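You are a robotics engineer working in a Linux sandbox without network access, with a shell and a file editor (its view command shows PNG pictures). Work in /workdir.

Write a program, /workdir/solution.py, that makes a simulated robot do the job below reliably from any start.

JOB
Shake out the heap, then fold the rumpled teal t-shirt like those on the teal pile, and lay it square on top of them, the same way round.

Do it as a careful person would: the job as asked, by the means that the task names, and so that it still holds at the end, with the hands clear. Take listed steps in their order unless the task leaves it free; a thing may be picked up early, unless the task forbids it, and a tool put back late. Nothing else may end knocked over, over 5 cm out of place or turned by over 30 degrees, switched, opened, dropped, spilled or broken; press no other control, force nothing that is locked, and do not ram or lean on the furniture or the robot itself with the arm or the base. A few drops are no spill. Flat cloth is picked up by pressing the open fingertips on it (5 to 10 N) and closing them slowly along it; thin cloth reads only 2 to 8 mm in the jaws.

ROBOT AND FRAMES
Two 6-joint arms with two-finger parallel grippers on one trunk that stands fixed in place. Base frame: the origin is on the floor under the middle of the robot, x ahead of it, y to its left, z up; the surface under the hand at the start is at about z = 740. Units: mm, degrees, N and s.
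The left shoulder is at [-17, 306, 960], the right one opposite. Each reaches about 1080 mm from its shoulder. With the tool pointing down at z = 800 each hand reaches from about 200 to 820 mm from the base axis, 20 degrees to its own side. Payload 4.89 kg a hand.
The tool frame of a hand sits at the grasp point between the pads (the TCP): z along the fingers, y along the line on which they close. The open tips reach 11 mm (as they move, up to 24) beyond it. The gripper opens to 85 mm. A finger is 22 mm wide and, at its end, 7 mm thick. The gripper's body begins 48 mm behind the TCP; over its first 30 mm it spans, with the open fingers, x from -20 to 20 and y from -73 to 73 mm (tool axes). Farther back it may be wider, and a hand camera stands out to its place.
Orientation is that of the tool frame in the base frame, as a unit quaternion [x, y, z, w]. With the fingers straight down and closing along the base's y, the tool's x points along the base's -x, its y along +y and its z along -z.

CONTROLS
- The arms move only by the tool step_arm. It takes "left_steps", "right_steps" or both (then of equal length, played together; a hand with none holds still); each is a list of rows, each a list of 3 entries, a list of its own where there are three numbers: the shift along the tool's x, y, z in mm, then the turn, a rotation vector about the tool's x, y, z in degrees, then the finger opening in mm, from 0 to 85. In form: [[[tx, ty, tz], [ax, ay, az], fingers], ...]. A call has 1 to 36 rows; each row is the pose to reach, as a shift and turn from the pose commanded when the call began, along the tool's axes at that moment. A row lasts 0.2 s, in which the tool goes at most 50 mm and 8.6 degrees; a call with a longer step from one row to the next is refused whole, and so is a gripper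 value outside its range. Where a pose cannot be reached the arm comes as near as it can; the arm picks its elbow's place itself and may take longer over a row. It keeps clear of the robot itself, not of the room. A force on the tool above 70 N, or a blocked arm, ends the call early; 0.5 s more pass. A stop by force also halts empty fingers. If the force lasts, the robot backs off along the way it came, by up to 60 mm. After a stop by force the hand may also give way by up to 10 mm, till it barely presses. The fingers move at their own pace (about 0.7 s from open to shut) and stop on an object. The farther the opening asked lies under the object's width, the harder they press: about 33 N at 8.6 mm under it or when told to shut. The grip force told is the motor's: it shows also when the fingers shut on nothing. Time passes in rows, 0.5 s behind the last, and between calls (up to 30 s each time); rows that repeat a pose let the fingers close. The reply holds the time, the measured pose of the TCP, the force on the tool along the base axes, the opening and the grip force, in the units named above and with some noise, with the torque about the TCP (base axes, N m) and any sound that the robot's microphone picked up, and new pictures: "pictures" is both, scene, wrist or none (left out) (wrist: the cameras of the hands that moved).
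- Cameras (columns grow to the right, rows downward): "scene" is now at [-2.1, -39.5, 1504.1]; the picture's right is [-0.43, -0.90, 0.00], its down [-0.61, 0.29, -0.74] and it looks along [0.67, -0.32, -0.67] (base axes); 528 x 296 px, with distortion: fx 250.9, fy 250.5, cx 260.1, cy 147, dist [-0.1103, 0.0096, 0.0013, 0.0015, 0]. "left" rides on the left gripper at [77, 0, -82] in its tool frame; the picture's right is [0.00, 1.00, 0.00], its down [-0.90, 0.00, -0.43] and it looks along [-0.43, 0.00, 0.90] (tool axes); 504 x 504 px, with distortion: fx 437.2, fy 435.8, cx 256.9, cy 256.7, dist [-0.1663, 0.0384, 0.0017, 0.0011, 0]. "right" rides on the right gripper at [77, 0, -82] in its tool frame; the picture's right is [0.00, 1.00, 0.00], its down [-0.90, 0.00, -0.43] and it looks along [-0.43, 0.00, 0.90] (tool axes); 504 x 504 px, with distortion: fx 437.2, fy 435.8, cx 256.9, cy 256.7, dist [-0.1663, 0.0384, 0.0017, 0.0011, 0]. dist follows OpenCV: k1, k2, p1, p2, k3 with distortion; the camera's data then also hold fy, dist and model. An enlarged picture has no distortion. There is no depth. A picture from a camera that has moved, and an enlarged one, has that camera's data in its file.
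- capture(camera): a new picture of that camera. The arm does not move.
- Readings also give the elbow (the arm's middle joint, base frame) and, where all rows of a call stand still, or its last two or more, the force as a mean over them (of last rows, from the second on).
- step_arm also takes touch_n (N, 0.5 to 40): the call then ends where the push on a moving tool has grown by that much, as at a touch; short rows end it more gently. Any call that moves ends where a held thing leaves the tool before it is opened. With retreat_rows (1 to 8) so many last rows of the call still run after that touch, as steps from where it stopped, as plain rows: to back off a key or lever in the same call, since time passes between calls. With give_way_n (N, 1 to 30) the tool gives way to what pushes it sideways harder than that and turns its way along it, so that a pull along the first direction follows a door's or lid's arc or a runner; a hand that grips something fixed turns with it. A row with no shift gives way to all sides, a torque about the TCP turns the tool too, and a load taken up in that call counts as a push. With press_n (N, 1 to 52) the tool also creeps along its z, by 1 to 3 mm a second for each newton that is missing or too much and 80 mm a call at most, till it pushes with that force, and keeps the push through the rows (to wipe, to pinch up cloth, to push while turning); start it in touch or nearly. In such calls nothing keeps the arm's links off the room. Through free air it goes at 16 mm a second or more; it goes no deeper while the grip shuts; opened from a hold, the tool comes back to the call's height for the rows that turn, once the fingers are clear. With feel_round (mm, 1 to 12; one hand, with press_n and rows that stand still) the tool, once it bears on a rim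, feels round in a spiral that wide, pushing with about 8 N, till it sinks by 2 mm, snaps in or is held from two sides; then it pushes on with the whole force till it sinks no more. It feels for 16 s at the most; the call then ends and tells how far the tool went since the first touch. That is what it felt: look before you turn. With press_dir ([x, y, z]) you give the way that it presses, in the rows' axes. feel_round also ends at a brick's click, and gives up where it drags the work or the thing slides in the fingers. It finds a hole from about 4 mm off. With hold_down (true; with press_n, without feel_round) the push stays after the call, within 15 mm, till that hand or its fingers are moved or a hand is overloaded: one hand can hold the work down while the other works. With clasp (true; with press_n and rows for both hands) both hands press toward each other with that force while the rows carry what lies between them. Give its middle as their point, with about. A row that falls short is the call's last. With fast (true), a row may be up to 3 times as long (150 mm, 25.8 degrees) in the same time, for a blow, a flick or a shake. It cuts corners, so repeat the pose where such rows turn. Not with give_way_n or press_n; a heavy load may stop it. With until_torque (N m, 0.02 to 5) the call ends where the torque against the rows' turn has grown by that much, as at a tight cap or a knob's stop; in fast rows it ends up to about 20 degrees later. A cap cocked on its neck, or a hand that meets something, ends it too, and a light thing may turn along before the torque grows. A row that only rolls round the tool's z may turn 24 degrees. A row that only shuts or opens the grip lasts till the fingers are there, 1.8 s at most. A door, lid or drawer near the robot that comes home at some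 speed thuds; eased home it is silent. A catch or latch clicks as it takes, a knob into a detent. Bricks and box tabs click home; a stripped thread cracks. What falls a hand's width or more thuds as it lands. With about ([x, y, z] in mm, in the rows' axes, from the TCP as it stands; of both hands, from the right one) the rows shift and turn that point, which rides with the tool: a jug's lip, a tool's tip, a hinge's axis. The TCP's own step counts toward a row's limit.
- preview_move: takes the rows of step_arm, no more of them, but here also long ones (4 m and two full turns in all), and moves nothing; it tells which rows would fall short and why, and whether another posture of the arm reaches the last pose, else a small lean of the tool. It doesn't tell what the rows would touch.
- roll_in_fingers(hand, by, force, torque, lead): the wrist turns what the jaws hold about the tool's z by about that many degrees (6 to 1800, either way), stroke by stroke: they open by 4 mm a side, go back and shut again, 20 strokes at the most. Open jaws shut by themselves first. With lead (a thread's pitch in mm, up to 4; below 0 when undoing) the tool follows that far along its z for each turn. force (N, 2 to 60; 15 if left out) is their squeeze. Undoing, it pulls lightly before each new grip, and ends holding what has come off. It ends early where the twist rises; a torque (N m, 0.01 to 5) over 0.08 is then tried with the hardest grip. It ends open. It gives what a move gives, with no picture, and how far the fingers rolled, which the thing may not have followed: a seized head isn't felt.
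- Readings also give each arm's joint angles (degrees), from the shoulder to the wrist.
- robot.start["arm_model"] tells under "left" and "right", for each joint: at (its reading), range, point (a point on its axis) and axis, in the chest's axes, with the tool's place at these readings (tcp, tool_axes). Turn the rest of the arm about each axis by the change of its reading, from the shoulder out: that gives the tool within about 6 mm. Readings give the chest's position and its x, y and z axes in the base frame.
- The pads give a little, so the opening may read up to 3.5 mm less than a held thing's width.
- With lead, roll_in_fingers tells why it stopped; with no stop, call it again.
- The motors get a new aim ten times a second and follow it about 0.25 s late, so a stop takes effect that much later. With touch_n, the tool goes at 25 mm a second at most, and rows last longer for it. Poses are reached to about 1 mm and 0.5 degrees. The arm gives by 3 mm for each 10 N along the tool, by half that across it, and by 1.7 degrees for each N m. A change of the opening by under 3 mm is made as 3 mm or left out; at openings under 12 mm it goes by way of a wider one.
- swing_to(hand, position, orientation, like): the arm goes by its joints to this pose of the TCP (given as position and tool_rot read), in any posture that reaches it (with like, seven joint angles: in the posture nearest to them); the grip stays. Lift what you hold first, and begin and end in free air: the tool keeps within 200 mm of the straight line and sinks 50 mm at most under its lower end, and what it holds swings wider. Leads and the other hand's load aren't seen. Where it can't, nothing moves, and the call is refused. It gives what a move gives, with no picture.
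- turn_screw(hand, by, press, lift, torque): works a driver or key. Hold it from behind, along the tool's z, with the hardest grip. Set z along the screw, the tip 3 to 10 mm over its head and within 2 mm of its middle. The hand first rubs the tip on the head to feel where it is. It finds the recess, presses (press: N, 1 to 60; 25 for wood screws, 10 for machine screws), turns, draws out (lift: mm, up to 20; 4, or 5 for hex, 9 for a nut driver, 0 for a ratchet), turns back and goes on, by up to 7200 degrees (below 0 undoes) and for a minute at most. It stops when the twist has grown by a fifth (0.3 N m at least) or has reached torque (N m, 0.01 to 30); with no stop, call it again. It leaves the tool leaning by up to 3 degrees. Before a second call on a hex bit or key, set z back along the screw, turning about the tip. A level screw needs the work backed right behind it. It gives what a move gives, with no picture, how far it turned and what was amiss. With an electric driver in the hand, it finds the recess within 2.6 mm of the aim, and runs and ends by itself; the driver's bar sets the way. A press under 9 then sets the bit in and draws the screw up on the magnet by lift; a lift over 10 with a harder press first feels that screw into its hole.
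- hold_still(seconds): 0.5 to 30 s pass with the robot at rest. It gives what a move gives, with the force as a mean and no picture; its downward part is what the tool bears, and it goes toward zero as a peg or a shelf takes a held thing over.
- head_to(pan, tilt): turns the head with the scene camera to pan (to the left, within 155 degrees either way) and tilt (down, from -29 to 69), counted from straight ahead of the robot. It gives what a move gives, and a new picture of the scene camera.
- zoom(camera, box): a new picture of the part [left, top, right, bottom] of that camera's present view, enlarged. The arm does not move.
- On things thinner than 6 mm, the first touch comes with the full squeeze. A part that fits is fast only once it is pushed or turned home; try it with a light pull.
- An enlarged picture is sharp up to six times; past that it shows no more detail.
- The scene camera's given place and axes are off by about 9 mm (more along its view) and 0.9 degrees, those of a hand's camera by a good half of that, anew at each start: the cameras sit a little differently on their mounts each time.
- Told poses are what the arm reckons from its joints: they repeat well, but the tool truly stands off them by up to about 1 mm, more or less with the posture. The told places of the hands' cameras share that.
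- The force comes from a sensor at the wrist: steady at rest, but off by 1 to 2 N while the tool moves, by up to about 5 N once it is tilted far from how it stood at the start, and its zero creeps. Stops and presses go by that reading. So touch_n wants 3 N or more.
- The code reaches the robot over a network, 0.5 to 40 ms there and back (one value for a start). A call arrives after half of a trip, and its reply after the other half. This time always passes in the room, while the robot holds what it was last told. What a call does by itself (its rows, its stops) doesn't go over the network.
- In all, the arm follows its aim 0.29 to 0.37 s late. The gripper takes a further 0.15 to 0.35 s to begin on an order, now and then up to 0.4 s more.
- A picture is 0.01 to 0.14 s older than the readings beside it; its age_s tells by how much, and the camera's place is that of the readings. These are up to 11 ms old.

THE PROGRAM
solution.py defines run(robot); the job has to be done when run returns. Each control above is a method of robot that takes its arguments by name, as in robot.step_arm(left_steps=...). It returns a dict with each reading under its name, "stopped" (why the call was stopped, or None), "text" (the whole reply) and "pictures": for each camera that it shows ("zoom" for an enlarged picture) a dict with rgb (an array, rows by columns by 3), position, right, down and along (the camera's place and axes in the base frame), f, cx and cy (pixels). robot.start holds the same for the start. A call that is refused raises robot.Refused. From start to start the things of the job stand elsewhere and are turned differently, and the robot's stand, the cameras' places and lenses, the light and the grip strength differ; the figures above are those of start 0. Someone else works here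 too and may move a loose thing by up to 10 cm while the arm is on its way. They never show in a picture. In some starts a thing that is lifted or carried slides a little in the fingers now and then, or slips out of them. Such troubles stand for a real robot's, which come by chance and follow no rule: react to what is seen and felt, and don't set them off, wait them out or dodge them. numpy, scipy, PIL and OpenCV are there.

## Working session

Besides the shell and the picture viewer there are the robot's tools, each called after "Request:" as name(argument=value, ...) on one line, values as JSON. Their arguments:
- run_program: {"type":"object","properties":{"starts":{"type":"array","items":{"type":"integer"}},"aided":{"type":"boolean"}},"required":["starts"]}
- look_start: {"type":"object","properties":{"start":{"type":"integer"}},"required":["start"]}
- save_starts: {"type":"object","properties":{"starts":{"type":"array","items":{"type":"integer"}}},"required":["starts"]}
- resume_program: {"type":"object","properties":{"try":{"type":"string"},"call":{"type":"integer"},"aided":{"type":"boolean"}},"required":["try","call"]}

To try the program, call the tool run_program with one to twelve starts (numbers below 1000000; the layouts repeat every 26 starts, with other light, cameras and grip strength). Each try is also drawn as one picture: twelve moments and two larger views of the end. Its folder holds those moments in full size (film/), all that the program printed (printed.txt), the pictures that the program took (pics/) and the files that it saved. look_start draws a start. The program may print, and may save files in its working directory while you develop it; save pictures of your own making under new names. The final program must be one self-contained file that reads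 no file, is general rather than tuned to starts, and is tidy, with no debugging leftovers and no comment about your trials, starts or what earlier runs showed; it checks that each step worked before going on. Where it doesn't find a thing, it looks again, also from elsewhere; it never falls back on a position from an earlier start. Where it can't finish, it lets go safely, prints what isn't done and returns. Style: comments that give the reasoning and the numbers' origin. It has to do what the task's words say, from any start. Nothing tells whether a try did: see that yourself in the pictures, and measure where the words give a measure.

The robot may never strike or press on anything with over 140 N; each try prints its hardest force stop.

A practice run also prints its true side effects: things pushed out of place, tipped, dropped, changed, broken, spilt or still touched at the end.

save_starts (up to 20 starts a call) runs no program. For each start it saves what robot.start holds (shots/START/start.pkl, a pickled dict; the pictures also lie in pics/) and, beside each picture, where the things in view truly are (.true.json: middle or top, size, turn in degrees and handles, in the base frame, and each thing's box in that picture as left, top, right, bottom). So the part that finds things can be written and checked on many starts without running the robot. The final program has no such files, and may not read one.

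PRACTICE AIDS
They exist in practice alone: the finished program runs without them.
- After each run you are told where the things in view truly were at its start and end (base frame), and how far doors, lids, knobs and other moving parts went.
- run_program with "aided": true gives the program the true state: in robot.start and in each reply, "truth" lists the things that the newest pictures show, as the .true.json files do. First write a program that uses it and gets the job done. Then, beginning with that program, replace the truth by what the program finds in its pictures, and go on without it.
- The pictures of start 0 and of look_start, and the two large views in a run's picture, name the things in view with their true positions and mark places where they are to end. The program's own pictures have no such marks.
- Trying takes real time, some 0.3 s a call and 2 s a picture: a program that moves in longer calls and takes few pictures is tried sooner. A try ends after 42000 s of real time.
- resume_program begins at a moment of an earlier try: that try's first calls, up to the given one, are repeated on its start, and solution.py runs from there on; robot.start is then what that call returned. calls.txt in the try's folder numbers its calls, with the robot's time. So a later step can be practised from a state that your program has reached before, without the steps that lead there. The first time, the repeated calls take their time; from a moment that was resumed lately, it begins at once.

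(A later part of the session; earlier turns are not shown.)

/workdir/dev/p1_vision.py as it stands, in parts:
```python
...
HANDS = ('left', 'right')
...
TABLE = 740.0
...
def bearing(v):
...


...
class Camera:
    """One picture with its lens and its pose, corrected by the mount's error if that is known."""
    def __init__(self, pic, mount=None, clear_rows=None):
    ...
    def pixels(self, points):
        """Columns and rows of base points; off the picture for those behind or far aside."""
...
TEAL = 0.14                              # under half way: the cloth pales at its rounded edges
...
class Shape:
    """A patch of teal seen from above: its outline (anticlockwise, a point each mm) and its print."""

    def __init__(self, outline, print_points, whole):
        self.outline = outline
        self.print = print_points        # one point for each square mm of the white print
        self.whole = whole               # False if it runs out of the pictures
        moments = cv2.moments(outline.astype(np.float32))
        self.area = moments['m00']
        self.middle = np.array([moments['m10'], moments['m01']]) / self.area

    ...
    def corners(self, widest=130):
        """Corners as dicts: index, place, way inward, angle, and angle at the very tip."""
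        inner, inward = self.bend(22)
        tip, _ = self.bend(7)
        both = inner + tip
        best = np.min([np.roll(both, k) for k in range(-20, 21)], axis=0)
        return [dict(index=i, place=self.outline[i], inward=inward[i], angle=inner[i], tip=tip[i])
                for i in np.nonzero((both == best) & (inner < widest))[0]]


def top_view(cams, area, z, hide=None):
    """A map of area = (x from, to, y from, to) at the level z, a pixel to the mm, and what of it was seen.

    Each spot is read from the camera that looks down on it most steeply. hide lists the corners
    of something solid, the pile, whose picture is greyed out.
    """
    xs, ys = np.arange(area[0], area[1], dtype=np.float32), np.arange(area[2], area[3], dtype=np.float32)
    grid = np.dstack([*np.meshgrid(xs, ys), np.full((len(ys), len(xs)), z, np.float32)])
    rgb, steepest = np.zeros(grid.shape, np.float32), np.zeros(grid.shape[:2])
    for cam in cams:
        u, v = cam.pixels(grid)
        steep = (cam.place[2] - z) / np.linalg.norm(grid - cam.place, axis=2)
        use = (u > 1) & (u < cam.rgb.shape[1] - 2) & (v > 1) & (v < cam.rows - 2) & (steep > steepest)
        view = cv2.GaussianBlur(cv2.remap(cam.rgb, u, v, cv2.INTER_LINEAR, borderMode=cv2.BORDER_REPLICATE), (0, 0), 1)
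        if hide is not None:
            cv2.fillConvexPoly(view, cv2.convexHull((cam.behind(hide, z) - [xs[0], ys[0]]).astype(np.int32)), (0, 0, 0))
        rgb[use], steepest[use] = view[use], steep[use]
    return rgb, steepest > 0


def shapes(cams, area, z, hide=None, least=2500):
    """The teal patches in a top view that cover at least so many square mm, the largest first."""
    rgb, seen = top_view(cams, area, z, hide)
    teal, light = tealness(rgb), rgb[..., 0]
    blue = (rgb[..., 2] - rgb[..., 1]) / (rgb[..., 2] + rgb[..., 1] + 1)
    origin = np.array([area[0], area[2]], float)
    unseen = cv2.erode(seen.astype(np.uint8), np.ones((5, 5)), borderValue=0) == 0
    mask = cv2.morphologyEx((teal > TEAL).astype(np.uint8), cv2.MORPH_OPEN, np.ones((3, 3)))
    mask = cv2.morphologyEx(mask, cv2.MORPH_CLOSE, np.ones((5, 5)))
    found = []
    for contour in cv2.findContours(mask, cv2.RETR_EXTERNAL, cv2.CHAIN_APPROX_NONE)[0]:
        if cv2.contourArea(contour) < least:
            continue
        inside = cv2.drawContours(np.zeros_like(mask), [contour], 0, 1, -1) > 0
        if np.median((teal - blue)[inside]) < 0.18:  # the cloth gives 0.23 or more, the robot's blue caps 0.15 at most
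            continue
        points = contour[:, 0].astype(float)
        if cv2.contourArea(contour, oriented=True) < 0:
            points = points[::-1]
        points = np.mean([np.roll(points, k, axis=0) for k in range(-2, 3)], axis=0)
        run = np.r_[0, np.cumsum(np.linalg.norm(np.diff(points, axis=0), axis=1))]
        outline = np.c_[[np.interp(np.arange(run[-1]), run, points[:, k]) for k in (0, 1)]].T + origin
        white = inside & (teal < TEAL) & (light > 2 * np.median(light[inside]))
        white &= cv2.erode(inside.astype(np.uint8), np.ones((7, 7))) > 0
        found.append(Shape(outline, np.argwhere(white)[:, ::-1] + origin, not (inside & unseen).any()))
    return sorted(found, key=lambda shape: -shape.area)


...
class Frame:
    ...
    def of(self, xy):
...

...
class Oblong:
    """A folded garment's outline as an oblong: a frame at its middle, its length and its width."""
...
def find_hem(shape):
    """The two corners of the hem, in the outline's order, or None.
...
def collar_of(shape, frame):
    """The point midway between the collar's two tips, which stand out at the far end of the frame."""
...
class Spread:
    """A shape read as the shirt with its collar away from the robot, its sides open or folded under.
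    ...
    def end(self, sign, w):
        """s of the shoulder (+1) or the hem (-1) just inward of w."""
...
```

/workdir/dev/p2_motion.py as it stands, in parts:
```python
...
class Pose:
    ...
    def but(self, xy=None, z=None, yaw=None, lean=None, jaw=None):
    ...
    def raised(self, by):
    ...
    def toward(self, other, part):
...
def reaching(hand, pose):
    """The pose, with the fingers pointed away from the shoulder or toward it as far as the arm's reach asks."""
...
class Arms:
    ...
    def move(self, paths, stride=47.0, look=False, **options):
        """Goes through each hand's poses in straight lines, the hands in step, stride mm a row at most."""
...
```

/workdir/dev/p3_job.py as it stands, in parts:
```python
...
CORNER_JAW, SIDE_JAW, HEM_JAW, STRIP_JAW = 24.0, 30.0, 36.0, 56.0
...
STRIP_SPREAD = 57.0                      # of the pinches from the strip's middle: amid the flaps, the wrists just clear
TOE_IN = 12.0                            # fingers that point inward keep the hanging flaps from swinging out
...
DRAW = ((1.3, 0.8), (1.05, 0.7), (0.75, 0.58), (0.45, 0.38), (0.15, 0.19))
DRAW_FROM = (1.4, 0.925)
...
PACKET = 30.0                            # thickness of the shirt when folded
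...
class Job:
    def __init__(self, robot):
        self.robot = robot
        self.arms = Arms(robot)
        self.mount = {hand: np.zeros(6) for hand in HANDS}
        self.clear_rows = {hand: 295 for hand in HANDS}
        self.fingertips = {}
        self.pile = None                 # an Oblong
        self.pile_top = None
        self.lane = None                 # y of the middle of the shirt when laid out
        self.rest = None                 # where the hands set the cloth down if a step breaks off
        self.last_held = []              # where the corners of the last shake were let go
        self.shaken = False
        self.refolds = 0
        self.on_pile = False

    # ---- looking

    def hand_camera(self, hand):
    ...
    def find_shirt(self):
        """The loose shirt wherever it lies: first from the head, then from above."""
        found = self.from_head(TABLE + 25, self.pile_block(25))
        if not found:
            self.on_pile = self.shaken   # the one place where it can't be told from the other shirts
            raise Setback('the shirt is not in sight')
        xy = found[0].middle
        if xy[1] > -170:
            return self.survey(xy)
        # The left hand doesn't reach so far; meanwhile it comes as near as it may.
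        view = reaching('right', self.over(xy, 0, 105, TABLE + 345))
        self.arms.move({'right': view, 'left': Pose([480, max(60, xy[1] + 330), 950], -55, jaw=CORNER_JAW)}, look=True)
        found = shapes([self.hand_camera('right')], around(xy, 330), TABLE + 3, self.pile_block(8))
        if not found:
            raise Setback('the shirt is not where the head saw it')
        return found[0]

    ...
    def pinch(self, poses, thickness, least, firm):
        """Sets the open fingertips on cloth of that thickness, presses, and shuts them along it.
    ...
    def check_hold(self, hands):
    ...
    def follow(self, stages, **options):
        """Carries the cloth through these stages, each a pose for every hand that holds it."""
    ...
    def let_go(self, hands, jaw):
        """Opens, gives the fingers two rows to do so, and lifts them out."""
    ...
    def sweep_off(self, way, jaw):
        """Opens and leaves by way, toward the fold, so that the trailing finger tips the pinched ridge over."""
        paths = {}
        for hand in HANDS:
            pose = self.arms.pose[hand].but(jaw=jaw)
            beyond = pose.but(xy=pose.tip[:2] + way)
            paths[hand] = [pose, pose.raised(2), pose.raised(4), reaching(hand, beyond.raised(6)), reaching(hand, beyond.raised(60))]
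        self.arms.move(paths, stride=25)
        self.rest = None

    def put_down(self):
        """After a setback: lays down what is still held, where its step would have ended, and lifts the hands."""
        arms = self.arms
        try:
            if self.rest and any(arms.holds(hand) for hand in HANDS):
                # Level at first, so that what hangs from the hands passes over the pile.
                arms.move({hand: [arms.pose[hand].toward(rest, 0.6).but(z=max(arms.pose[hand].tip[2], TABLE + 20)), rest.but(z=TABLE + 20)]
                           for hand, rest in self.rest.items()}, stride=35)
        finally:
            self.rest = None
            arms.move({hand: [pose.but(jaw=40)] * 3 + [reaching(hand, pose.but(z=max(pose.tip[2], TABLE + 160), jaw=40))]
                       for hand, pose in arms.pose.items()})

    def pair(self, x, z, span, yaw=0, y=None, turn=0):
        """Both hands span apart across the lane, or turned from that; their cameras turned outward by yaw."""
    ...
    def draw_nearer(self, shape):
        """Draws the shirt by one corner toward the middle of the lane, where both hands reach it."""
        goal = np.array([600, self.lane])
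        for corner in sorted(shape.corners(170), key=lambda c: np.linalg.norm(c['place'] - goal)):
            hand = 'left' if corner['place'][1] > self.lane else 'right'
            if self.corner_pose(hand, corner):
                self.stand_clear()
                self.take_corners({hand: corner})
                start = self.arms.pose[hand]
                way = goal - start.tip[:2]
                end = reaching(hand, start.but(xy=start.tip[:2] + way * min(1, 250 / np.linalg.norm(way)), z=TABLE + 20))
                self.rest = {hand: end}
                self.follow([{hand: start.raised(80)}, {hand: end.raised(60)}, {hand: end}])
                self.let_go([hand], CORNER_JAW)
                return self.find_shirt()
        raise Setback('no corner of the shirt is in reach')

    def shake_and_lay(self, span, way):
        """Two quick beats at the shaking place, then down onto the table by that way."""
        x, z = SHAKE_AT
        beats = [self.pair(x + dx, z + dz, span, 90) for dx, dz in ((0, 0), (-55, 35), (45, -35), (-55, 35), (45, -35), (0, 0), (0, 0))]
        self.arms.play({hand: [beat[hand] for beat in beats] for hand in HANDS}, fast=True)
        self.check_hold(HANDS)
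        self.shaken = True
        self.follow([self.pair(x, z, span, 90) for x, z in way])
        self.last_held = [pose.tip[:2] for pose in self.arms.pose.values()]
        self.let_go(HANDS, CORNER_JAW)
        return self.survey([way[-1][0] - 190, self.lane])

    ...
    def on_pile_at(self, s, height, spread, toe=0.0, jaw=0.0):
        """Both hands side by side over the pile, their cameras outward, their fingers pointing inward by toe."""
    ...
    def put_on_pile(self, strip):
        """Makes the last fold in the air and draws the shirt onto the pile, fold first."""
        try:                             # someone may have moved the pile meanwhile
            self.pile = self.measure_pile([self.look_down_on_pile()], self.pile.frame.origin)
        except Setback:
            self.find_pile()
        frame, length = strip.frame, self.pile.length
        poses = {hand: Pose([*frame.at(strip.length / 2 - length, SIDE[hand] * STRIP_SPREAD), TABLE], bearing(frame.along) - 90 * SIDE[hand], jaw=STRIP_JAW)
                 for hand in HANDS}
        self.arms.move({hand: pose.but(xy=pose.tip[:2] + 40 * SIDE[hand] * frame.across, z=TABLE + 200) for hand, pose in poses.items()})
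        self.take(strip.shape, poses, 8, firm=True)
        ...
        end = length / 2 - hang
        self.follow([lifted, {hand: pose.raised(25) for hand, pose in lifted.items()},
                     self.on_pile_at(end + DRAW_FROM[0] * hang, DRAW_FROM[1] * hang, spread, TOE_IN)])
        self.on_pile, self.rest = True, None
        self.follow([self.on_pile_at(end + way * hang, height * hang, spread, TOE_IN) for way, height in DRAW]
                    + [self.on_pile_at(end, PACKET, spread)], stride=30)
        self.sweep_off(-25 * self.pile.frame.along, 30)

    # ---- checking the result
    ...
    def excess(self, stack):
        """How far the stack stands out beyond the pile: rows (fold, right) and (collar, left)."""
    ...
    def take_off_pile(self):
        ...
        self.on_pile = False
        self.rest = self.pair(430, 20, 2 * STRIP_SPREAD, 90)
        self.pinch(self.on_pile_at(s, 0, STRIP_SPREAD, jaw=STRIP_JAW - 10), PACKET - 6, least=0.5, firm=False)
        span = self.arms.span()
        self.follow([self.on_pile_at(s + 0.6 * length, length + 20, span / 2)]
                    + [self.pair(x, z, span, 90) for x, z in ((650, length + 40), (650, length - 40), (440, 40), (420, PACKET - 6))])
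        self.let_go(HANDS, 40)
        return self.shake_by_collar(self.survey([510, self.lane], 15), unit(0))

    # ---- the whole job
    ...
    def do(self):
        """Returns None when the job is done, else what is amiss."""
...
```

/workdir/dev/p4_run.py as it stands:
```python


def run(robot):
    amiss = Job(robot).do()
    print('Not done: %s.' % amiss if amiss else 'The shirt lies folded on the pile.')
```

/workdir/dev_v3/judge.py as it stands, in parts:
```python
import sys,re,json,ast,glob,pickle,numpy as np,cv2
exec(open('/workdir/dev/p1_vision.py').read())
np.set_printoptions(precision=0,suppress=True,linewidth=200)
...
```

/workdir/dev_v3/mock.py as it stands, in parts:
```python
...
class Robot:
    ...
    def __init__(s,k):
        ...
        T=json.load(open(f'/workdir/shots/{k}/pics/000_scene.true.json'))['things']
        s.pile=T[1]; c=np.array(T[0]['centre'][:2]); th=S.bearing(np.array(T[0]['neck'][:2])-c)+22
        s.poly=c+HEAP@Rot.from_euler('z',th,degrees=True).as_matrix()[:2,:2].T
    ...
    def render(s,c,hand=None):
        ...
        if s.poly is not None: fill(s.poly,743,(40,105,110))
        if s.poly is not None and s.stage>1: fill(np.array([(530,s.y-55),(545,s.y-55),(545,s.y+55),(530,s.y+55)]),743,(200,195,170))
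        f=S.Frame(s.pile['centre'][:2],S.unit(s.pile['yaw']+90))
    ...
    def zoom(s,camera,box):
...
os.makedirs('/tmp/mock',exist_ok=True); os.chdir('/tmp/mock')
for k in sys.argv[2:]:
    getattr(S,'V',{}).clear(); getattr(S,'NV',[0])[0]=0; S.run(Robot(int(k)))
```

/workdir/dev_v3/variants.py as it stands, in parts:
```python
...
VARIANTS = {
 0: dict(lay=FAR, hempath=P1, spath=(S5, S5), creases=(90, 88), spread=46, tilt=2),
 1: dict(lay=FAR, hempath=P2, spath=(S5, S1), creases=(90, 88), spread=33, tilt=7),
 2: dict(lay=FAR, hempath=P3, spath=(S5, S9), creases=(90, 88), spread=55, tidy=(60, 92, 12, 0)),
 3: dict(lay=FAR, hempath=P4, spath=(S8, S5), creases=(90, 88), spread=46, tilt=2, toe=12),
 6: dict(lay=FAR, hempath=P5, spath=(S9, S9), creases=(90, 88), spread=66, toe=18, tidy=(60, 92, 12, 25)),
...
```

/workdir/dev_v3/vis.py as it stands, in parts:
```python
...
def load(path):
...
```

View /workdir/start0/pics/000_scene.png

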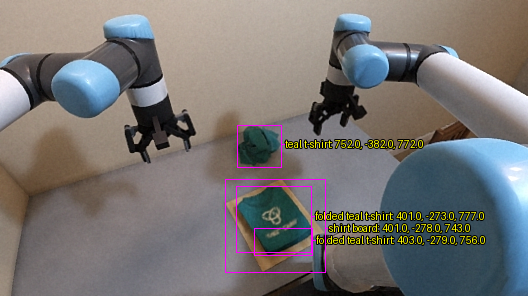

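View /workdir/runs/013_start3/film.png

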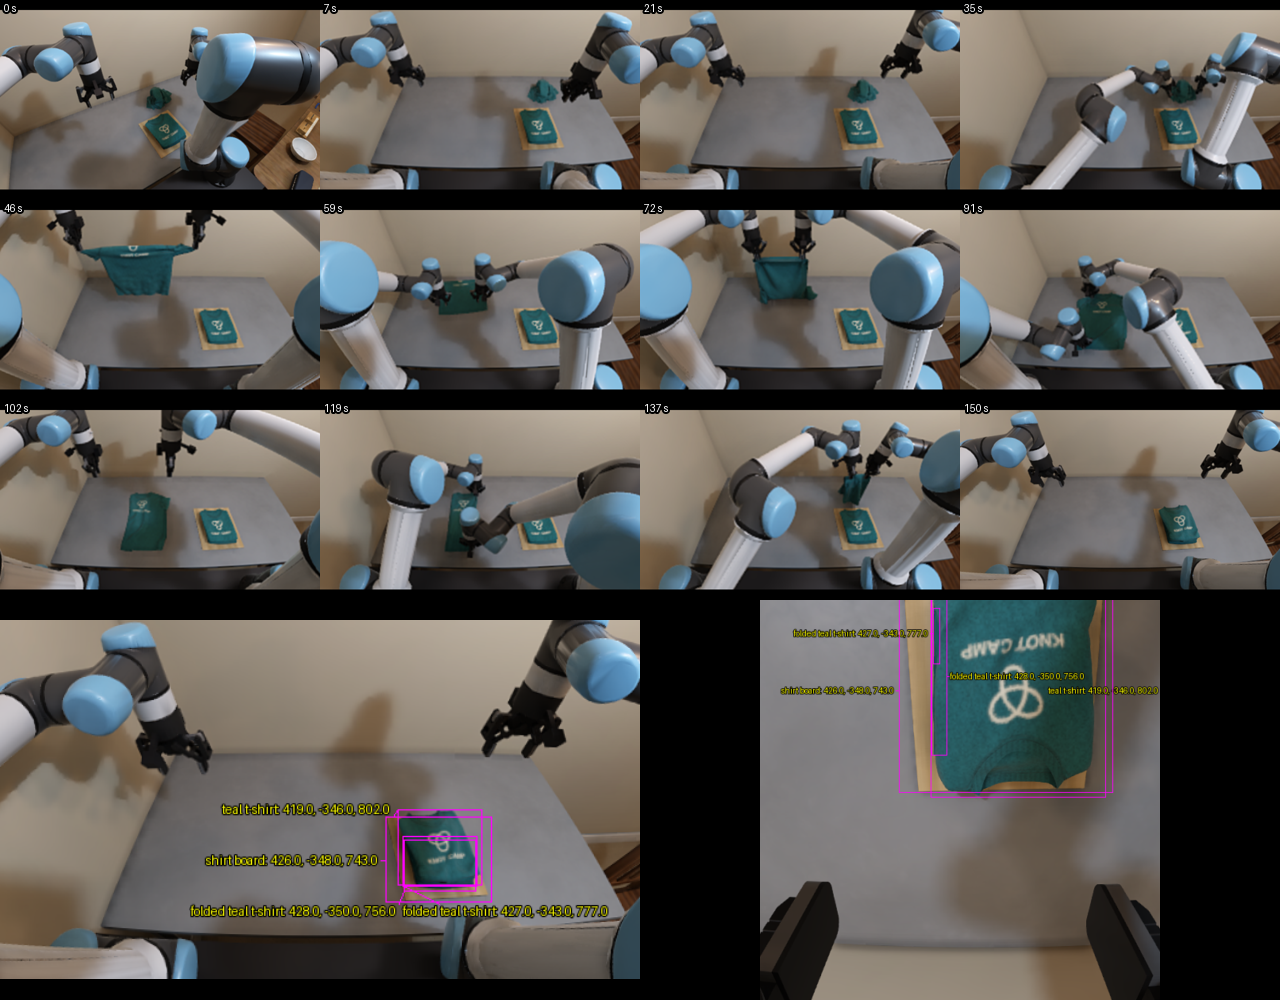

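```bash
cd /workdir; cat dev/sheet.py; python3 dev/judge.py runs/013_start*; python3 dev/sheet.py view/a.png 4 380 runs/013_start3/top0{1,2,3,4,5,7}.png runs/013_start3/side0{6,8}.png; python3 - <<'E'
import json
for k in range(26):
    T=json.load(open(f'/workdir/shots/{k}/pics/000_scene.true.json'))['things']
    print(k,[ (t['centre'][:2], t.get('yaw')) for t in T[:2]])
E
```

```text
import sys,cv2,numpy as np
# sheet.py out cols height files...
out,cols,h=sys.argv[1],int(sys.argv[2]),int(sys.argv[3])
ims=[]
for f in sys.argv[4:]:
    im=cv2.imread(f); im=cv2.resize(im,(int(im.shape[1]*h/im.shape[0]),h),interpolation=cv2.INTER_CUBIC if h>im.shape[0] else cv2.INTER_AREA)
    cv2.putText(im,f[5:-4].replace('start','') if f.startswith('runs') else f,(3,14),0,0.45,(0,255,255),1); ims.append(im)
rows=[np.hstack(ims[i:i+cols]) for i in range(0,len(ims),cols)]
w=max(r.shape[1] for r in rows)
cv2.imwrite(out,np.vstack([np.pad(r,((0,0),(0,w-r.shape[1]),(0,0))) for r in rows]))
 0 FL [84. 98.] FR [  93. -117.] NL [-103.   91.] NR [-109.  -91.] far w 215 near w 182 neck [103. -22.] top 820.0 | strip [194. 195. 196. 194. 198. 196.] stack [184. 194. 208. 220. 221.] rect [225. 233.] fill 0.84
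1 not on pile
10 FL [81. 96.] FR [  88. -106.] NL [-109.   76.] NR [-110.  -76.] far w 202 near w 152 neck [ 99. -10.] top 831.0 | strip [186. 177. 171. 171. 178. 183.] stack [157. 166. 176. 192. 197.] rect [197. 224.] fill 0.84
11 FL [ 70. 111.] FR [  93. -104.] NL [-106.   91.] NR [-114.  -81.] far w 216 near w 171 neck [108.  -8.] top 822.0 | strip [194. 190. 186. 180. 185. 184.] stack [187. 188. 201. 207. 207.] rect [211. 227.] fill 0.88
13 FL [88. 95.] FR [104. -99.] NL [-110.   82.] NR [-109.  -98.] far w 194 near w 180 neck [108. -11.] top 822.0 | strip [182. 181. 180. 180. 189. 189.] stack [181. 187. 197. 202. 204.] rect [205. 238.] fill 0.89
14 FL [98. 85.] FR [  91. -114.] NL [-102.   91.] NR [-113.  -91.] far w 199 near w 182 neck [104. -12.] top 822.0 | strip [191. 191. 188. 184. 185. 187.] stack [176. 186. 195. 206. 203.] rect [209. 231.] fill 0.87
15 FL [101.  93.] FR [ 106. -100.] NL [-102.   83.] NR [-111.  -82.] far w 193 near w 166 neck [106. -14.] top 824.0 | strip [197. 190. 183. 181. 186. 188.] stack [175. 178. 188. 199. 203.] rect [203. 232.] fill 0.87
 2 FL [98. 83.] FR [  98. -102.] NL [-108.   88.] NR [-111.  -88.] far w 184 near w 176 neck [107. -12.] top 823.0 | strip [182. 182. 181. 185. 191. 194.] stack [178. 186. 193. 194. 191.] rect [203. 232.] fill 0.88
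 3 FL [86. 99.] FR [104. -87.] NL [-103.   84.] NR [-106.  -85.] far w 185 near w 169 neck [108.   3.] top 825.0 | strip [171. 167. 171. 175. 186. 191.] stack [166. 170. 180. 188. 190.] rect [190. 238.] fill 0.88
 6 FL [92. 84.] FR [  93. -100.] NL [-111.   87.] NR [-114.  -93.] far w 184 near w 180 neck [ 99. -15.] top 821.0 | strip [188. 180. 178. 180. 189. 192.] stack [182. 186. 195. 199. 198.] rect [201. 226.] fill 0.90
 8 FL [102.  99.] FR [  85. -135.] NL [-98.  91.] NR [-85. -88.] far w 234 near w 179 neck [108.   1.] top 820.0 | strip [206. 197. 187. 184. 189. 188.] stack [174. 185. 205. 223. 231.] rect [233. 242.] fill 0.78
 9 FL [ 84. 103.] FR [ 97. -90.] NL [-108.   92.] NR [-109.  -92.] far w 193 near w 184 neck [103.   2.] top 826.0 | strip [201. 197. 190. 187. 192. 191.] stack [186. 193. 204. 208. 208.] rect [211. 231.] fill 0.87
0 [([752.0, -382.0], None), ([401.0, -273.0], -85.0)]
1 [([669.0, -367.0], None), ([423.0, -274.0], -110.0)]
2 [([672.0, -384.0], None), ([413.0, -309.0], -83.0)]
3 [([696.0, -459.0], None), ([427.0, -343.0], -87.0)]
4 [([746.0, -452.0], None), ([397.0, -330.0], -90.0)]
5 [([709.0, -354.0], None), ([417.0, -354.0], -100.0)]
6 [([724.0, -357.0], None), ([417.0, -271.0], -68.0)]
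7 [([651.0, -469.0], None), ([372.0, -327.0], -96.0)]
8 [([732.0, -418.0], None), ([403.0, -367.0], -104.0)]
9 [([751.0, -403.0], None), ([412.0, -303.0], -98.0)]
10 [([761.0, -390.0], None), ([431.0, -284.0], -84.0)]
11 [([732.0, -434.0], None), ([436.0, -293.0], -84.0)]
12 [([734.0, -442.0], None), ([405.0, -360.0], -112.0)]
13 [([710.0, -346.0], None), ([458.0, -242.0], -88.0)]
14 [([653.0, -448.0], None), ([397.0, -297.0], -83.0)]
15 [([754.0, -437.0], None), ([401.0, -288.0], -86.0)]
16 [([700.0, -474.0], None), ([406.0, -270.0], -85.0)]
17 [([651.0, -451.0], None), ([387.0, -320.0], -104.0)]
18 [([739.0, -353.0], None), ([401.0, -341.0], -105.0)]
19 [([683.0, -470.0], None), ([413.0, -359.0], -95.0)]
20 [([685.0, -469.0], None), ([425.0, -297.0], -105.0)]
21 [([694.0, -348.0], None), ([411.0, -257.0], -73.0)]
22 [([745.0, -386.0], None), ([419.0, -339.0], -72.0)]
23 [([725.0, -441.0], None), ([429.0, -313.0], -94.0)]
24 [([688.0, -357.0], None), ([419.0, -280.0], -102.0)]
25 [([670.0, -466.0], None), ([393.0, -358.0], -73.0)]
```

```bash
cd /workdir; cp -r dev dev_v4; python3 - <<'E'
import re
p='/workdir/dev/p3_job.py'; s=open(p).read()
def rep(a,b,cnt=1):
    global s
    assert s.count(a)==cnt,(a,s.count(a))
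    s=s.replace(a,b)
rep("""        self.refolds = 0
        self.on_pile = False
""","""        self.refolds = 0
        self.near_pile = False           # the shirt was last held over the pile
        self.on_pile = False
""")
rep("""            self.on_pile = self.shaken   # the one place where it can't be told from the other shirts
""","""            self.on_pile = self.near_pile            # the one place where it can't be told from the other shirts
""")
rep("""                # Level at first, so that what hangs from the hands passes over the pile.
                arms.move({hand: [arms.pose[hand].toward(rest, 0.6).but(z=max(arms.pose[hand].tip[2], TABLE + 20)), rest.but(z=TABLE + 20)]
                           for hand, rest in self.rest.items()}, stride=35)
""","""                paths = {}
                for hand, rest in self.rest.items():
                    pose = arms.pose[hand]
                    # Level at first, and so high that half a shirt passes over the pile.
                    z = max(pose.tip[2], TABLE + (330 if self.near_pile else 20))
                    paths[hand] = [reaching(hand, way.but(z=z)) for way in (pose, pose.toward(rest, 0.7))] + [rest.but(z=TABLE + 20)]
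                arms.move(paths, stride=35)
                self.near_pile = False
""")
rep("""        self.on_pile, self.rest = True, None
        self.follow([self.on_pile_at(end + way * hang, height * hang, spread, TOE_IN) for way, height in DRAW]
                    + [self.on_pile_at(end, PACKET, spread)], stride=30)
""","""        self.follow([self.on_pile_at(end + way * hang, height * hang, spread, TOE_IN) for way, height in DRAW]
                    + [self.on_pile_at(end, PACKET, spread)], stride=30)
        self.on_pile, self.rest = True, None
""")
rep("""        self.follow([lifted, {hand: pose.raised(25) for hand, pose in lifted.items()},
                     self.on_pile_at(end + DRAW_FROM[0] * hang, DRAW_FROM[1] * hang, spread, TOE_IN)])
""","""        self.follow([lifted, {hand: pose.raised(25) for hand, pose in lifted.items()}])
        self.near_pile = True
        self.follow([self.on_pile_at(end + DRAW_FROM[0] * hang, DRAW_FROM[1] * hang, spread, TOE_IN)])
""")
rep("""        self.on_pile = False
        self.rest = self.pair(430, 20, 2 * STRIP_SPREAD, 90)
        self.pinch(self.on_pile_at(s, 0, STRIP_SPREAD, jaw=STRIP_JAW - 10), PACKET - 6, least=0.5, firm=False)
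""","""        self.rest = self.pair(430, 20, 2 * STRIP_SPREAD, 90)
        self.on_pile = False
        self.pinch(self.on_pile_at(s, 0, STRIP_SPREAD, jaw=STRIP_JAW - 10), PACKET, least=0.5, firm=False)
""")
rep("""        self.let_go(HANDS, 40)
        return self.shake_by_collar""","""        self.let_go(HANDS, 40)
        self.near_pile = False
        return self.shake_by_collar""")
rep("""                self.follow([{hand: start.raised(80)}, {hand: end.raised(60)}, {hand: end}])
""","""                # High enough that nothing much is dragged over the pile.
                self.follow([{hand: reaching(hand, pose.raised(300))} for pose in (start, start.toward(end, 0.6))] + [{hand: end}])
                self.near_pile = False
""")
rep("""        self.shaken = True
        self.follow([self.pair(x, z""","""        self.shaken, self.near_pile = True, False
        self.follow([self.pair(x, z""")
open(p,'w').write(s)

p='/workdir/dev/p1_vision.py'; s=open(p).read()
rep("""    def __init__(self, outline, print_points, whole):
        self.outline = outline
        self.print = print_points        # one point for each square mm of the white print
        self.whole = whole               # False if it runs out of the pictures
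""","""    def __init__(self, outline, print_points, whole, cut):
        self.outline = outline
        self.print = print_points        # one point for each square mm of the white print
        self.whole = whole               # False if it runs out of the pictures
        self.cut = cut                   # for each point: the pile or a picture's edge ends the patch here
""")
rep("""                for i in np.nonzero((both == best) & (inner < widest))[0]]""",
"""                for i in np.nonzero((both == best) & (inner < widest) & ~maximum_filter1d(self.cut, 9, mode='wrap'))[0]]""")
rep("""    of something solid, the pile, whose picture is greyed out.""","""    of something solid, the pile, whose picture is blacked out.""")
rep("""    mask = cv2.morphologyEx((teal > TEAL)""","""    blank = cv2.dilate((rgb.max(axis=2) == 0).astype(np.uint8), np.ones((7, 7))) > 0
    mask = cv2.morphologyEx((teal > TEAL)""")
rep("""        found.append(Shape(outline, np.argwhere(white)[:, ::-1] + origin, not (inside & unseen).any()))""",
"""        cut = blank[tuple(np.round(outline - origin).astype(int).T[::-1])]
        found.append(Shape(outline, np.argwhere(white)[:, ::-1] + origin, not (inside & unseen).any(), cut))""")
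open(p,'w').write(s)
E
cat > dev/p9_debug.py <<'E'


# ================= practice layer (not in the final program)
import time, pickle, traceback
T0 = time.time()
V, NV, JOB, FIRED, WHERE = {}, [0], [None], set(), []
np.set_printoptions(precision=1, suppress=True, linewidth=200)
class Enough(BaseException): pass
def note(*a):
    print(*[round(float(x), 1) if isinstance(x, (float, np.floating)) else x for x in a])
def state(job, tag):
    r = job.arms.reply
    print('[%s] real %d t %.0f' % (tag, time.time() - T0, r['t']), *['%s z%.1f F%.1f o%.1f g%.0f' % (h[0].upper(), r[h + '_position'][2], r[h + '_ft_force'][2], r[h + '_opening'], r[h + '_grasp_force']) for h in HANDS])
def truth(job, r=None):
    for t in (r or job.arms.reply).get('truth', []):
        if t['name'] == 'teal t-shirt':
            print('    truth', {k: (np.array(v, int).tolist() if k in ('own_corners', 'corners', 'neck', 'centre') else v) for k, v in t.items() if k not in ('name', 'box')})
def piles(job, r=None, tag=''):
    print('    piles', tag, [(t['centre'], t.get('yaw')) for t in (r or job.arms.reply).get('truth', []) if t['name'] != 'teal t-shirt'])
def debug_view(job, shape, xy, z=None, half=(270, 290)):
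    NV[0] += 1
    cams = [job.hand_camera(h) for h in HANDS if h in job.arms.reply['pictures']]
    xs = np.arange(xy[0] + half[0], xy[0] - half[0], -1.); ys = np.arange(xy[1] + half[1], xy[1] - half[1], -1.)
    Y, X = np.meshgrid(ys, xs); G = np.dstack([X, Y, np.full_like(X, z or TABLE + 3)])
    im = np.zeros(G.shape, np.uint8); best = np.zeros(X.shape)
    for c in cams:
        u, v = c.pixels(G); st = 1 / np.linalg.norm(G - c.place, axis=2)
        use = (u > 0) & (u < 503) & (v > 0) & (v < c.rows) & (st > best)
        im[use] = cv2.remap(c.rgb, u, v, cv2.INTER_LINEAR)[use]; best[use] = st[use]
    im = cv2.convertScaleAbs(im[:, :, ::-1], alpha=1.4)
    if shape is not None:
        for p in shape.outline[::4]:
            cv2.circle(im, (int(round(ys[0] - p[1])), int(round(xs[0] - p[0]))), 0, (0, 255, 255))
        pickle.dump((shape.outline, shape.print, shape.whole, shape.cut), open('shape%02d.pkl' % NV[0], 'wb'))
    if z and z > 770:
        for p in job.pile.shape.outline[::4]:
            cv2.circle(im, (int(round(ys[0] - p[1])), int(round(xs[0] - p[0]))), 0, (0, 0, 255))
    cv2.imwrite('top%02d.png' % NV[0], im)
def debug_scene(job, p=None, R=100):
    NV[0] += 1
    if p is None:
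        p = np.mean([job.arms.pose[h].tip for h in HANDS], axis=0); p[2] = max(760, p[2] - 100)
    c = Camera(dict(position=[-4, 0, 1492], right=[0, -1, 0], down=[-.766, 0, -.643], along=[.643, 0, -.766], f=251, cx=260, cy=147, rgb=np.zeros((296, 528, 3)), dist=[-.11, .01, 0, 0, 0]))
    u, v = [float(x) for x in c.pixels(np.asarray(p, float))]
    H = int(R * .7); u = np.clip(u, R, 528 - R); v = np.clip(v, H, 296 - H)
    r = job.robot.zoom(camera='scene', box=[int(u - R), int(v - H), int(u + R), int(v + H)])
    cv2.imwrite('side%02d.png' % NV[0], r['pictures']['zoom']['rgb'][:, :, ::-1])
    return r
def wrap_method(name, before=None, after=None):
    inner = getattr(Job, name)
    def outer(job, *a, **k):
        if job.arms.reply['t'] > V.get('cap', 420): raise Enough()
        WHERE.append([name, 0])
        try:
            if before: before(job, *a, **k)
            r = inner(job, *a, **k)
            if after:
                r2 = after(job, r, *a, **k)
                if r2 is not None: r = r2
            return r
        finally:
            WHERE.pop()
    setattr(Job, name, outer)
def after_survey(job, shape, xy, z=3):
    debug_view(job, shape, (shape.outline.min(0) + shape.outline.max(0)) / 2, TABLE + z); state(job, 'survey %d' % NV[0]); truth(job)
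    sp = Spread(shape)
    if hasattr(sp, 'reach'):
        q = sp.frame.of(shape.outline)
        prof = lambda sd: np.array([(sd * q[np.abs(q[:, 0] - s) < 4, 1]).max() if (np.abs(q[:, 0] - s) < 4).any() else 0 for s in (20, 100, 200, 270, 330, 375)]).round()
        note('    spread', sp.straight, sp.length, sp.frame.origin, bearing(sp.frame.along), 'L', prof(1), 'R', prof(-1), 'hem', bool(find_hem(shape)))
    else: note('    not spread; hem', bool(find_hem(shape)), 'area', shape.area)
def after_stack(job, shape):
    debug_view(job, shape, job.pile.frame.origin, job.pile_top + PACKET - 8, (170, 150)); state(job, 'stack %d' % NV[0]); truth(job); piles(job)
    note('    excess', job.excess(shape).ravel(), 'overhang', Oblong(shape, job.pile.frame.along).overhang, 'collar', job.pile.frame.of(collar_of(shape, job.pile.frame)), 'print', len(shape.print))
def after_pile(job, pile, *a):
    note('pile', pile.frame.origin, bearing(pile.frame.along), pile.width, pile.length, 'top', job.pile_top, 'print', len(pile.shape.print)); piles(job)
def before_follow(job, stages, **k):
    owner = [w for w in WHERE[:-1] if w[0] in STEPS][-1]; owner[1] += 1
    COUNT[owner[0]] = COUNT.get(owner[0], 0) + (owner[1] == 1)
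    key = (owner[0], COUNT[owner[0]], owner[1])
    for fault in V.get('faults', ()):
        if fault[:3] == key and fault not in FIRED:
            FIRED.add(fault); hands, part = fault[3:]
            n = int(len(stages) * part)
            if n: job.arms.move({h: [s[h] for s in stages[:n]] for h in stages[0]})
            del stages[:n]
            print('FAULT', fault)
            job.arms.move({h: [job.arms.pose[h].but(jaw=j) for j in (30, 30, 30, 30, 30, 0, 0, 0, 0)] for h in hands})
            state(job, 'fault'); debug_scene(job, R=130)
            job.check_hold(HANDS)
def after_follow(job, r, stages, **k):
    owner = [w for w in WHERE[:-1] if w[0] in STEPS][-1]
    if owner[0] == 'put_on_pile' and owner[1] >= 2 and V.get('watch', True):
        piles(job, debug_scene(job), 'follow %d' % owner[1])
def after_inspect(job, r):
    note('inspect', r)
    if V.get('redo') and 'redo' not in FIRED:
        FIRED.add('redo'); return 'of a test'
def after_shift(shape, cam, xy, z, hide, reach=20, inner=shift_of):
    r = inner(shape, cam, xy, z, hide, reach); note('    shift', xy.round(), r[0], 100 * r[1]); return r
shift_of = after_shift
COUNT = {}
STEPS = ('shake_out', 'shake_and_lay', 'draw_nearer', 'shake_by_collar', 'lay_out', 'fold_side', 'put_on_pile', 'take_off_pile', 'square_up', 'find_shirt', 'put_down')
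for name in STEPS:
    wrap_method(name, before=lambda job, *a, name=name: note('>>', name, 't', job.arms.reply['t'], *[x for x in a if isinstance(x, int)]))
wrap_method('survey', after=after_survey)
wrap_method('look_at_stack', after=after_stack)
wrap_method('measure_pile', after=after_pile)
wrap_method('pinch', after=lambda job, r, *a, **k: state(job, 'pinched'))
wrap_method('follow', before_follow, after_follow)
wrap_method('inspect', after=after_inspect)
wrap_method('find_shirt', after=lambda job, shape: debug_view(job, shape, shape.middle))
def layout_of(robot):
    for t in robot.start.get('truth', []):
        if t['name'] == 'teal t-shirt':
            return int(np.argmin(np.linalg.norm(np.array(HEAPS) - t['centre'][:2], axis=1)))
def run(robot):
    k = layout_of(robot); V.update(VARIANTS.get(k, {})); print('layout', k, V)
    globals().update({a: b for a, b in V.items() if a.isupper()})
    job = Job(robot)
    try:
        print('RESULT', job.do())
        debug_scene(job, [*job.pile.frame.origin, 800], 60)
    except (Exception, Enough):
        print(traceback.format_exc()[-700:], job.arms.reply['text'][:600])
    state(job, 'end')
    for _ in range(40): print(' ' * 100)
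E
python3 - <<'E'
import json
H=[json.load(open(f'/workdir/shots/{k}/pics/000_scene.true.json'))['things'][0]['centre'][:2] for k in range(26)]
open('/workdir/dev/p8_starts.py','w').write('\nHEAPS = %r\n'%H)
for k in (26,27,52): print(k,json.load(open(f'/workdir/shots/{k}/pics/000_scene.true.json'))['things'][:2], H[k%26])
E
cat > dev/build.sh <<'E'
cd /workdir; cat dev/p1_vision.py dev/p2_motion.py dev/p3_job.py dev/p8_starts.py dev/variants.py dev/p9_debug.py > ${1:-solution.py}
E
cat > dev/final.sh <<'E'
cd /workdir; cat dev/p1_vision.py dev/p2_motion.py dev/p3_job.py dev/p4_run.py > ${1:-solution.py}
E
```

```text
26 [{'name': 'teal t-shirt', 'centre': [752.0, -382.0, 772.0], 'corners': [[845.0, -438.0, 742.0], [693.0, -275.0, 743.0], [658.0, -320.0, 744.0], [786.0, -505.0, 748.0]], 'top_z': 851.0, 'own_corners': [[673.0, -377.0, 741.0], [746.0, -378.0, 741.0], [789.0, -486.0, 741.0], [707.0, -299.0, 741.0]], 'lies_open': 0.2, 'neck': [833.0, -415.0, 745.0], 'box': [246, 117, 292, 162]}, {'name': 'folded teal t-shirt', 'centre': [401.0, -273.0, 777.0], 'size': [189.0, 229.0, 21.0], 'yaw': -85.0, 'tilt': 0, 'foot_top_z': [767.0, 788.0], 'box': [242, 184, 323, 255]}] [752.0, -382.0]
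27 [{'name': 'teal t-shirt', 'centre': [669.0, -367.0, 772.0], 'corners': [[768.0, -410.0, 742.0], [597.0, -268.0, 743.0], [567.0, -317.0, 744.0], [718.0, -484.0, 748.0]], 'top_z': 851.0, 'own_corners': [[590.0, -372.0, 741.0], [662.0, -363.0, 741.0], [719.0, -465.0, 741.0], [613.0, -290.0, 741.0]], 'lies_open': 0.21, 'neck': [753.0, -389.0, 745.0], 'box': [251, 127, 292, 168]}, {'name': 'folded teal t-shirt', 'centre': [423.0, -274.0, 777.0], 'size': [189.0, 229.0, 21.0], 'yaw': -110.0, 'tilt': 0, 'foot_top_z': [767.0, 788.0], 'box': [249, 170, 303, 222]}] [669.0, -367.0]
52 [{'name': 'teal t-shirt', 'centre': [752.0, -382.0, 772.0], 'corners': [[845.0, -438.0, 742.0], [693.0, -275.0, 743.0], [658.0, -320.0, 744.0], [786.0, -505.0, 748.0]], 'top_z': 851.0, 'own_corners': [[673.0, -377.0, 741.0], [746.0, -378.0, 741.0], [789.0, -486.0, 741.0], [707.0, -299.0, 741.0]], 'lies_open': 0.2, 'neck': [833.0, -415.0, 745.0], 'box': [221, 121, 264, 161]}, {'name': 'folded teal t-shirt', 'centre': [401.0, -273.0, 777.0], 'size': [189.0, 229.0, 21.0], 'yaw': -85.0, 'tilt': 0, 'foot_top_z': [767.0, 788.0], 'box': [224, 179, 299, 244]}] [752.0, -382.0]
```

```bash
cd /workdir; python3 - <<'E'
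p='/workdir/dev/mock.py'; s=open(p).read()
s=s.replace("[(530,s.y-55),(545,s.y-55),(545,s.y+55),(530,s.y+55)]","[(560,s.y-55),(585,s.y-55),(585,s.y+55),(560,s.y+55)]")
s=s.replace("s.pile=T[1];","s.start['truth']=T; s.pile=T[1];")
s=s.replace("""for k in sys.argv[2:]:
    getattr(S,'V',{}).clear(); getattr(S,'NV',[0])[0]=0; S.run(Robot(int(k)))""","""for k in sys.argv[2:]:
    sp.loader.exec_module(S); S.run(Robot(int(k)))""")
open(p,'w').write(s)
E
cat > dev/variants.py <<'E'
VARIANTS = {}
E
sh dev/build.sh /tmp/dbg.py; sh dev/final.sh /tmp/fin.py; time python3 dev/mock.py /tmp/dbg.py 0 | grep -v '^ *$' | cut -c1-200; nproc
```

```text
layout 0 {}
pile [ 401.  -271.5] 5.5 188.1 231.1 top 789.9 print 3379
    piles  []
>> find_shirt t 15.4
>> shake_out t 19.6
[pinched] real 0 t 25 L z768.8 F0.0 o4.0 g30 R z767.0 F0.0 o4.0 g30
>> shake_and_lay t 33.5
[survey 2] real 0 t 43 L z1114.0 F0.0 o24.0 g30 R z1114.0 F0.0 o24.0 g30
    spread False 280.5 [521.4 150.3] -35.1 L [148. 256. 116.  17. -72.   0.] R [130. 189. 118.  89. 116.   0.] hem True
>> lay_out t 42.5
    shift [484. 222.] [1. 1.] 0.1
    shift [484. -22.] [1. 0.] 0.1
[pinched] real 0 t 48 L z768.0 F0.0 o4.0 g30 R z768.0 F0.0 o4.0 g30
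[survey 3] real 1 t 63 L z1114.0 F0.0 o24.0 g30 R z1114.0 F0.0 o24.0 g30
    spread True 421.7 [285. 100.] -0.1 L [158. 159. 158. 216. 230. 148.] R [159. 160. 159. 215. 232. 149.] hem True
>> fold_side t 63.2 1
    shift [301. 185.] [0. 0.] 0.1
    shift [661. 182.] [2. 0.] 4.7
[pinched] real 1 t 69 L z768.0 F0.0 o4.0 g30 R z768.0 F0.0 o4.0 g30
[survey 4] real 1 t 79 L z1114.0 F0.0 o24.0 g30 R z1114.0 F0.0 o24.0 g30
    spread True 420.8 [286.   97.6] 0.4 L [96. 96. 95. 95. 94. 95.] R [158. 158. 158. 216. 225. 144.] hem True
>> fold_side t 79.3 -1
    shift [302.   8.] [-1.  2.] 0.1
    shift [659.  13.] [3. 0.] 4.9
[pinched] real 1 t 85 L z768.0 F0.0 o4.0 g30 R z768.0 F0.0 o4.0 g30
[survey 5] real 1 t 95 L z1114.0 F0.0 o24.0 g30 R z1114.0 F0.0 o24.0 g30
    spread True 418.3 [288.  99.] 0.0 L [97. 97. 96. 96. 97. 96.] R [96. 96. 95. 95. 96. 95.] hem False
>> put_on_pile t 94.8
pile [ 401.  -272.8] 5.1 188.9 230.0 top 789.9 print 3488
    piles  []
    shift [476. 157.] [ 0. -2.] 2.2
    shift [476.  43.] [0. 3.] 2.0
[pinched] real 1 t 102 L z773.0 F0.0 o4.0 g30 R z773.0 F0.0 o4.0 g30
    piles follow 2 []
    piles follow 3 []
[stack 8] real 1 t 114 L z1024.0 F0.0 o24.0 g30 R z1143.0 F0.0 o24.0 g30
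    piles  []
    excess [-7.5 -6.3 -7.5 -6.7] overhang 0.5 collar [106.1   1.2] print 3053
inspect None
RESULT None
[end] real 1 t 117 L z1074.0 F0.0 o85.0 g30 R z1124.0 F0.0 o85.0 g30
2
real	0m2.272s
user	0m2.287s
sys	0m0.212s
```

```bash
cd /workdir; for k in $(seq 0 25); do python3 dev/mock.py /tmp/dbg.py $k | grep -E 'MOCK|Setback|RESULT|Trace|Error|Again' | cut -c1-150 | sed "s/^/$k /" | head -6; done
```

```text
0 RESULT None
1 RESULT None
2 RESULT None
3 RESULT None
4 RESULT None
5 RESULT None
6 RESULT None
7 RESULT None
8 RESULT None
9 RESULT None
10 RESULT None
11 RESULT None
12 RESULT None
13 RESULT None
14 RESULT None
15 RESULT None
16 RESULT None
17 RESULT None
18 RESULT None
19 RESULT None
20 RESULT None
21 RESULT None
22 RESULT None
23 RESULT None
24 RESULT None
25 RESULT None
```

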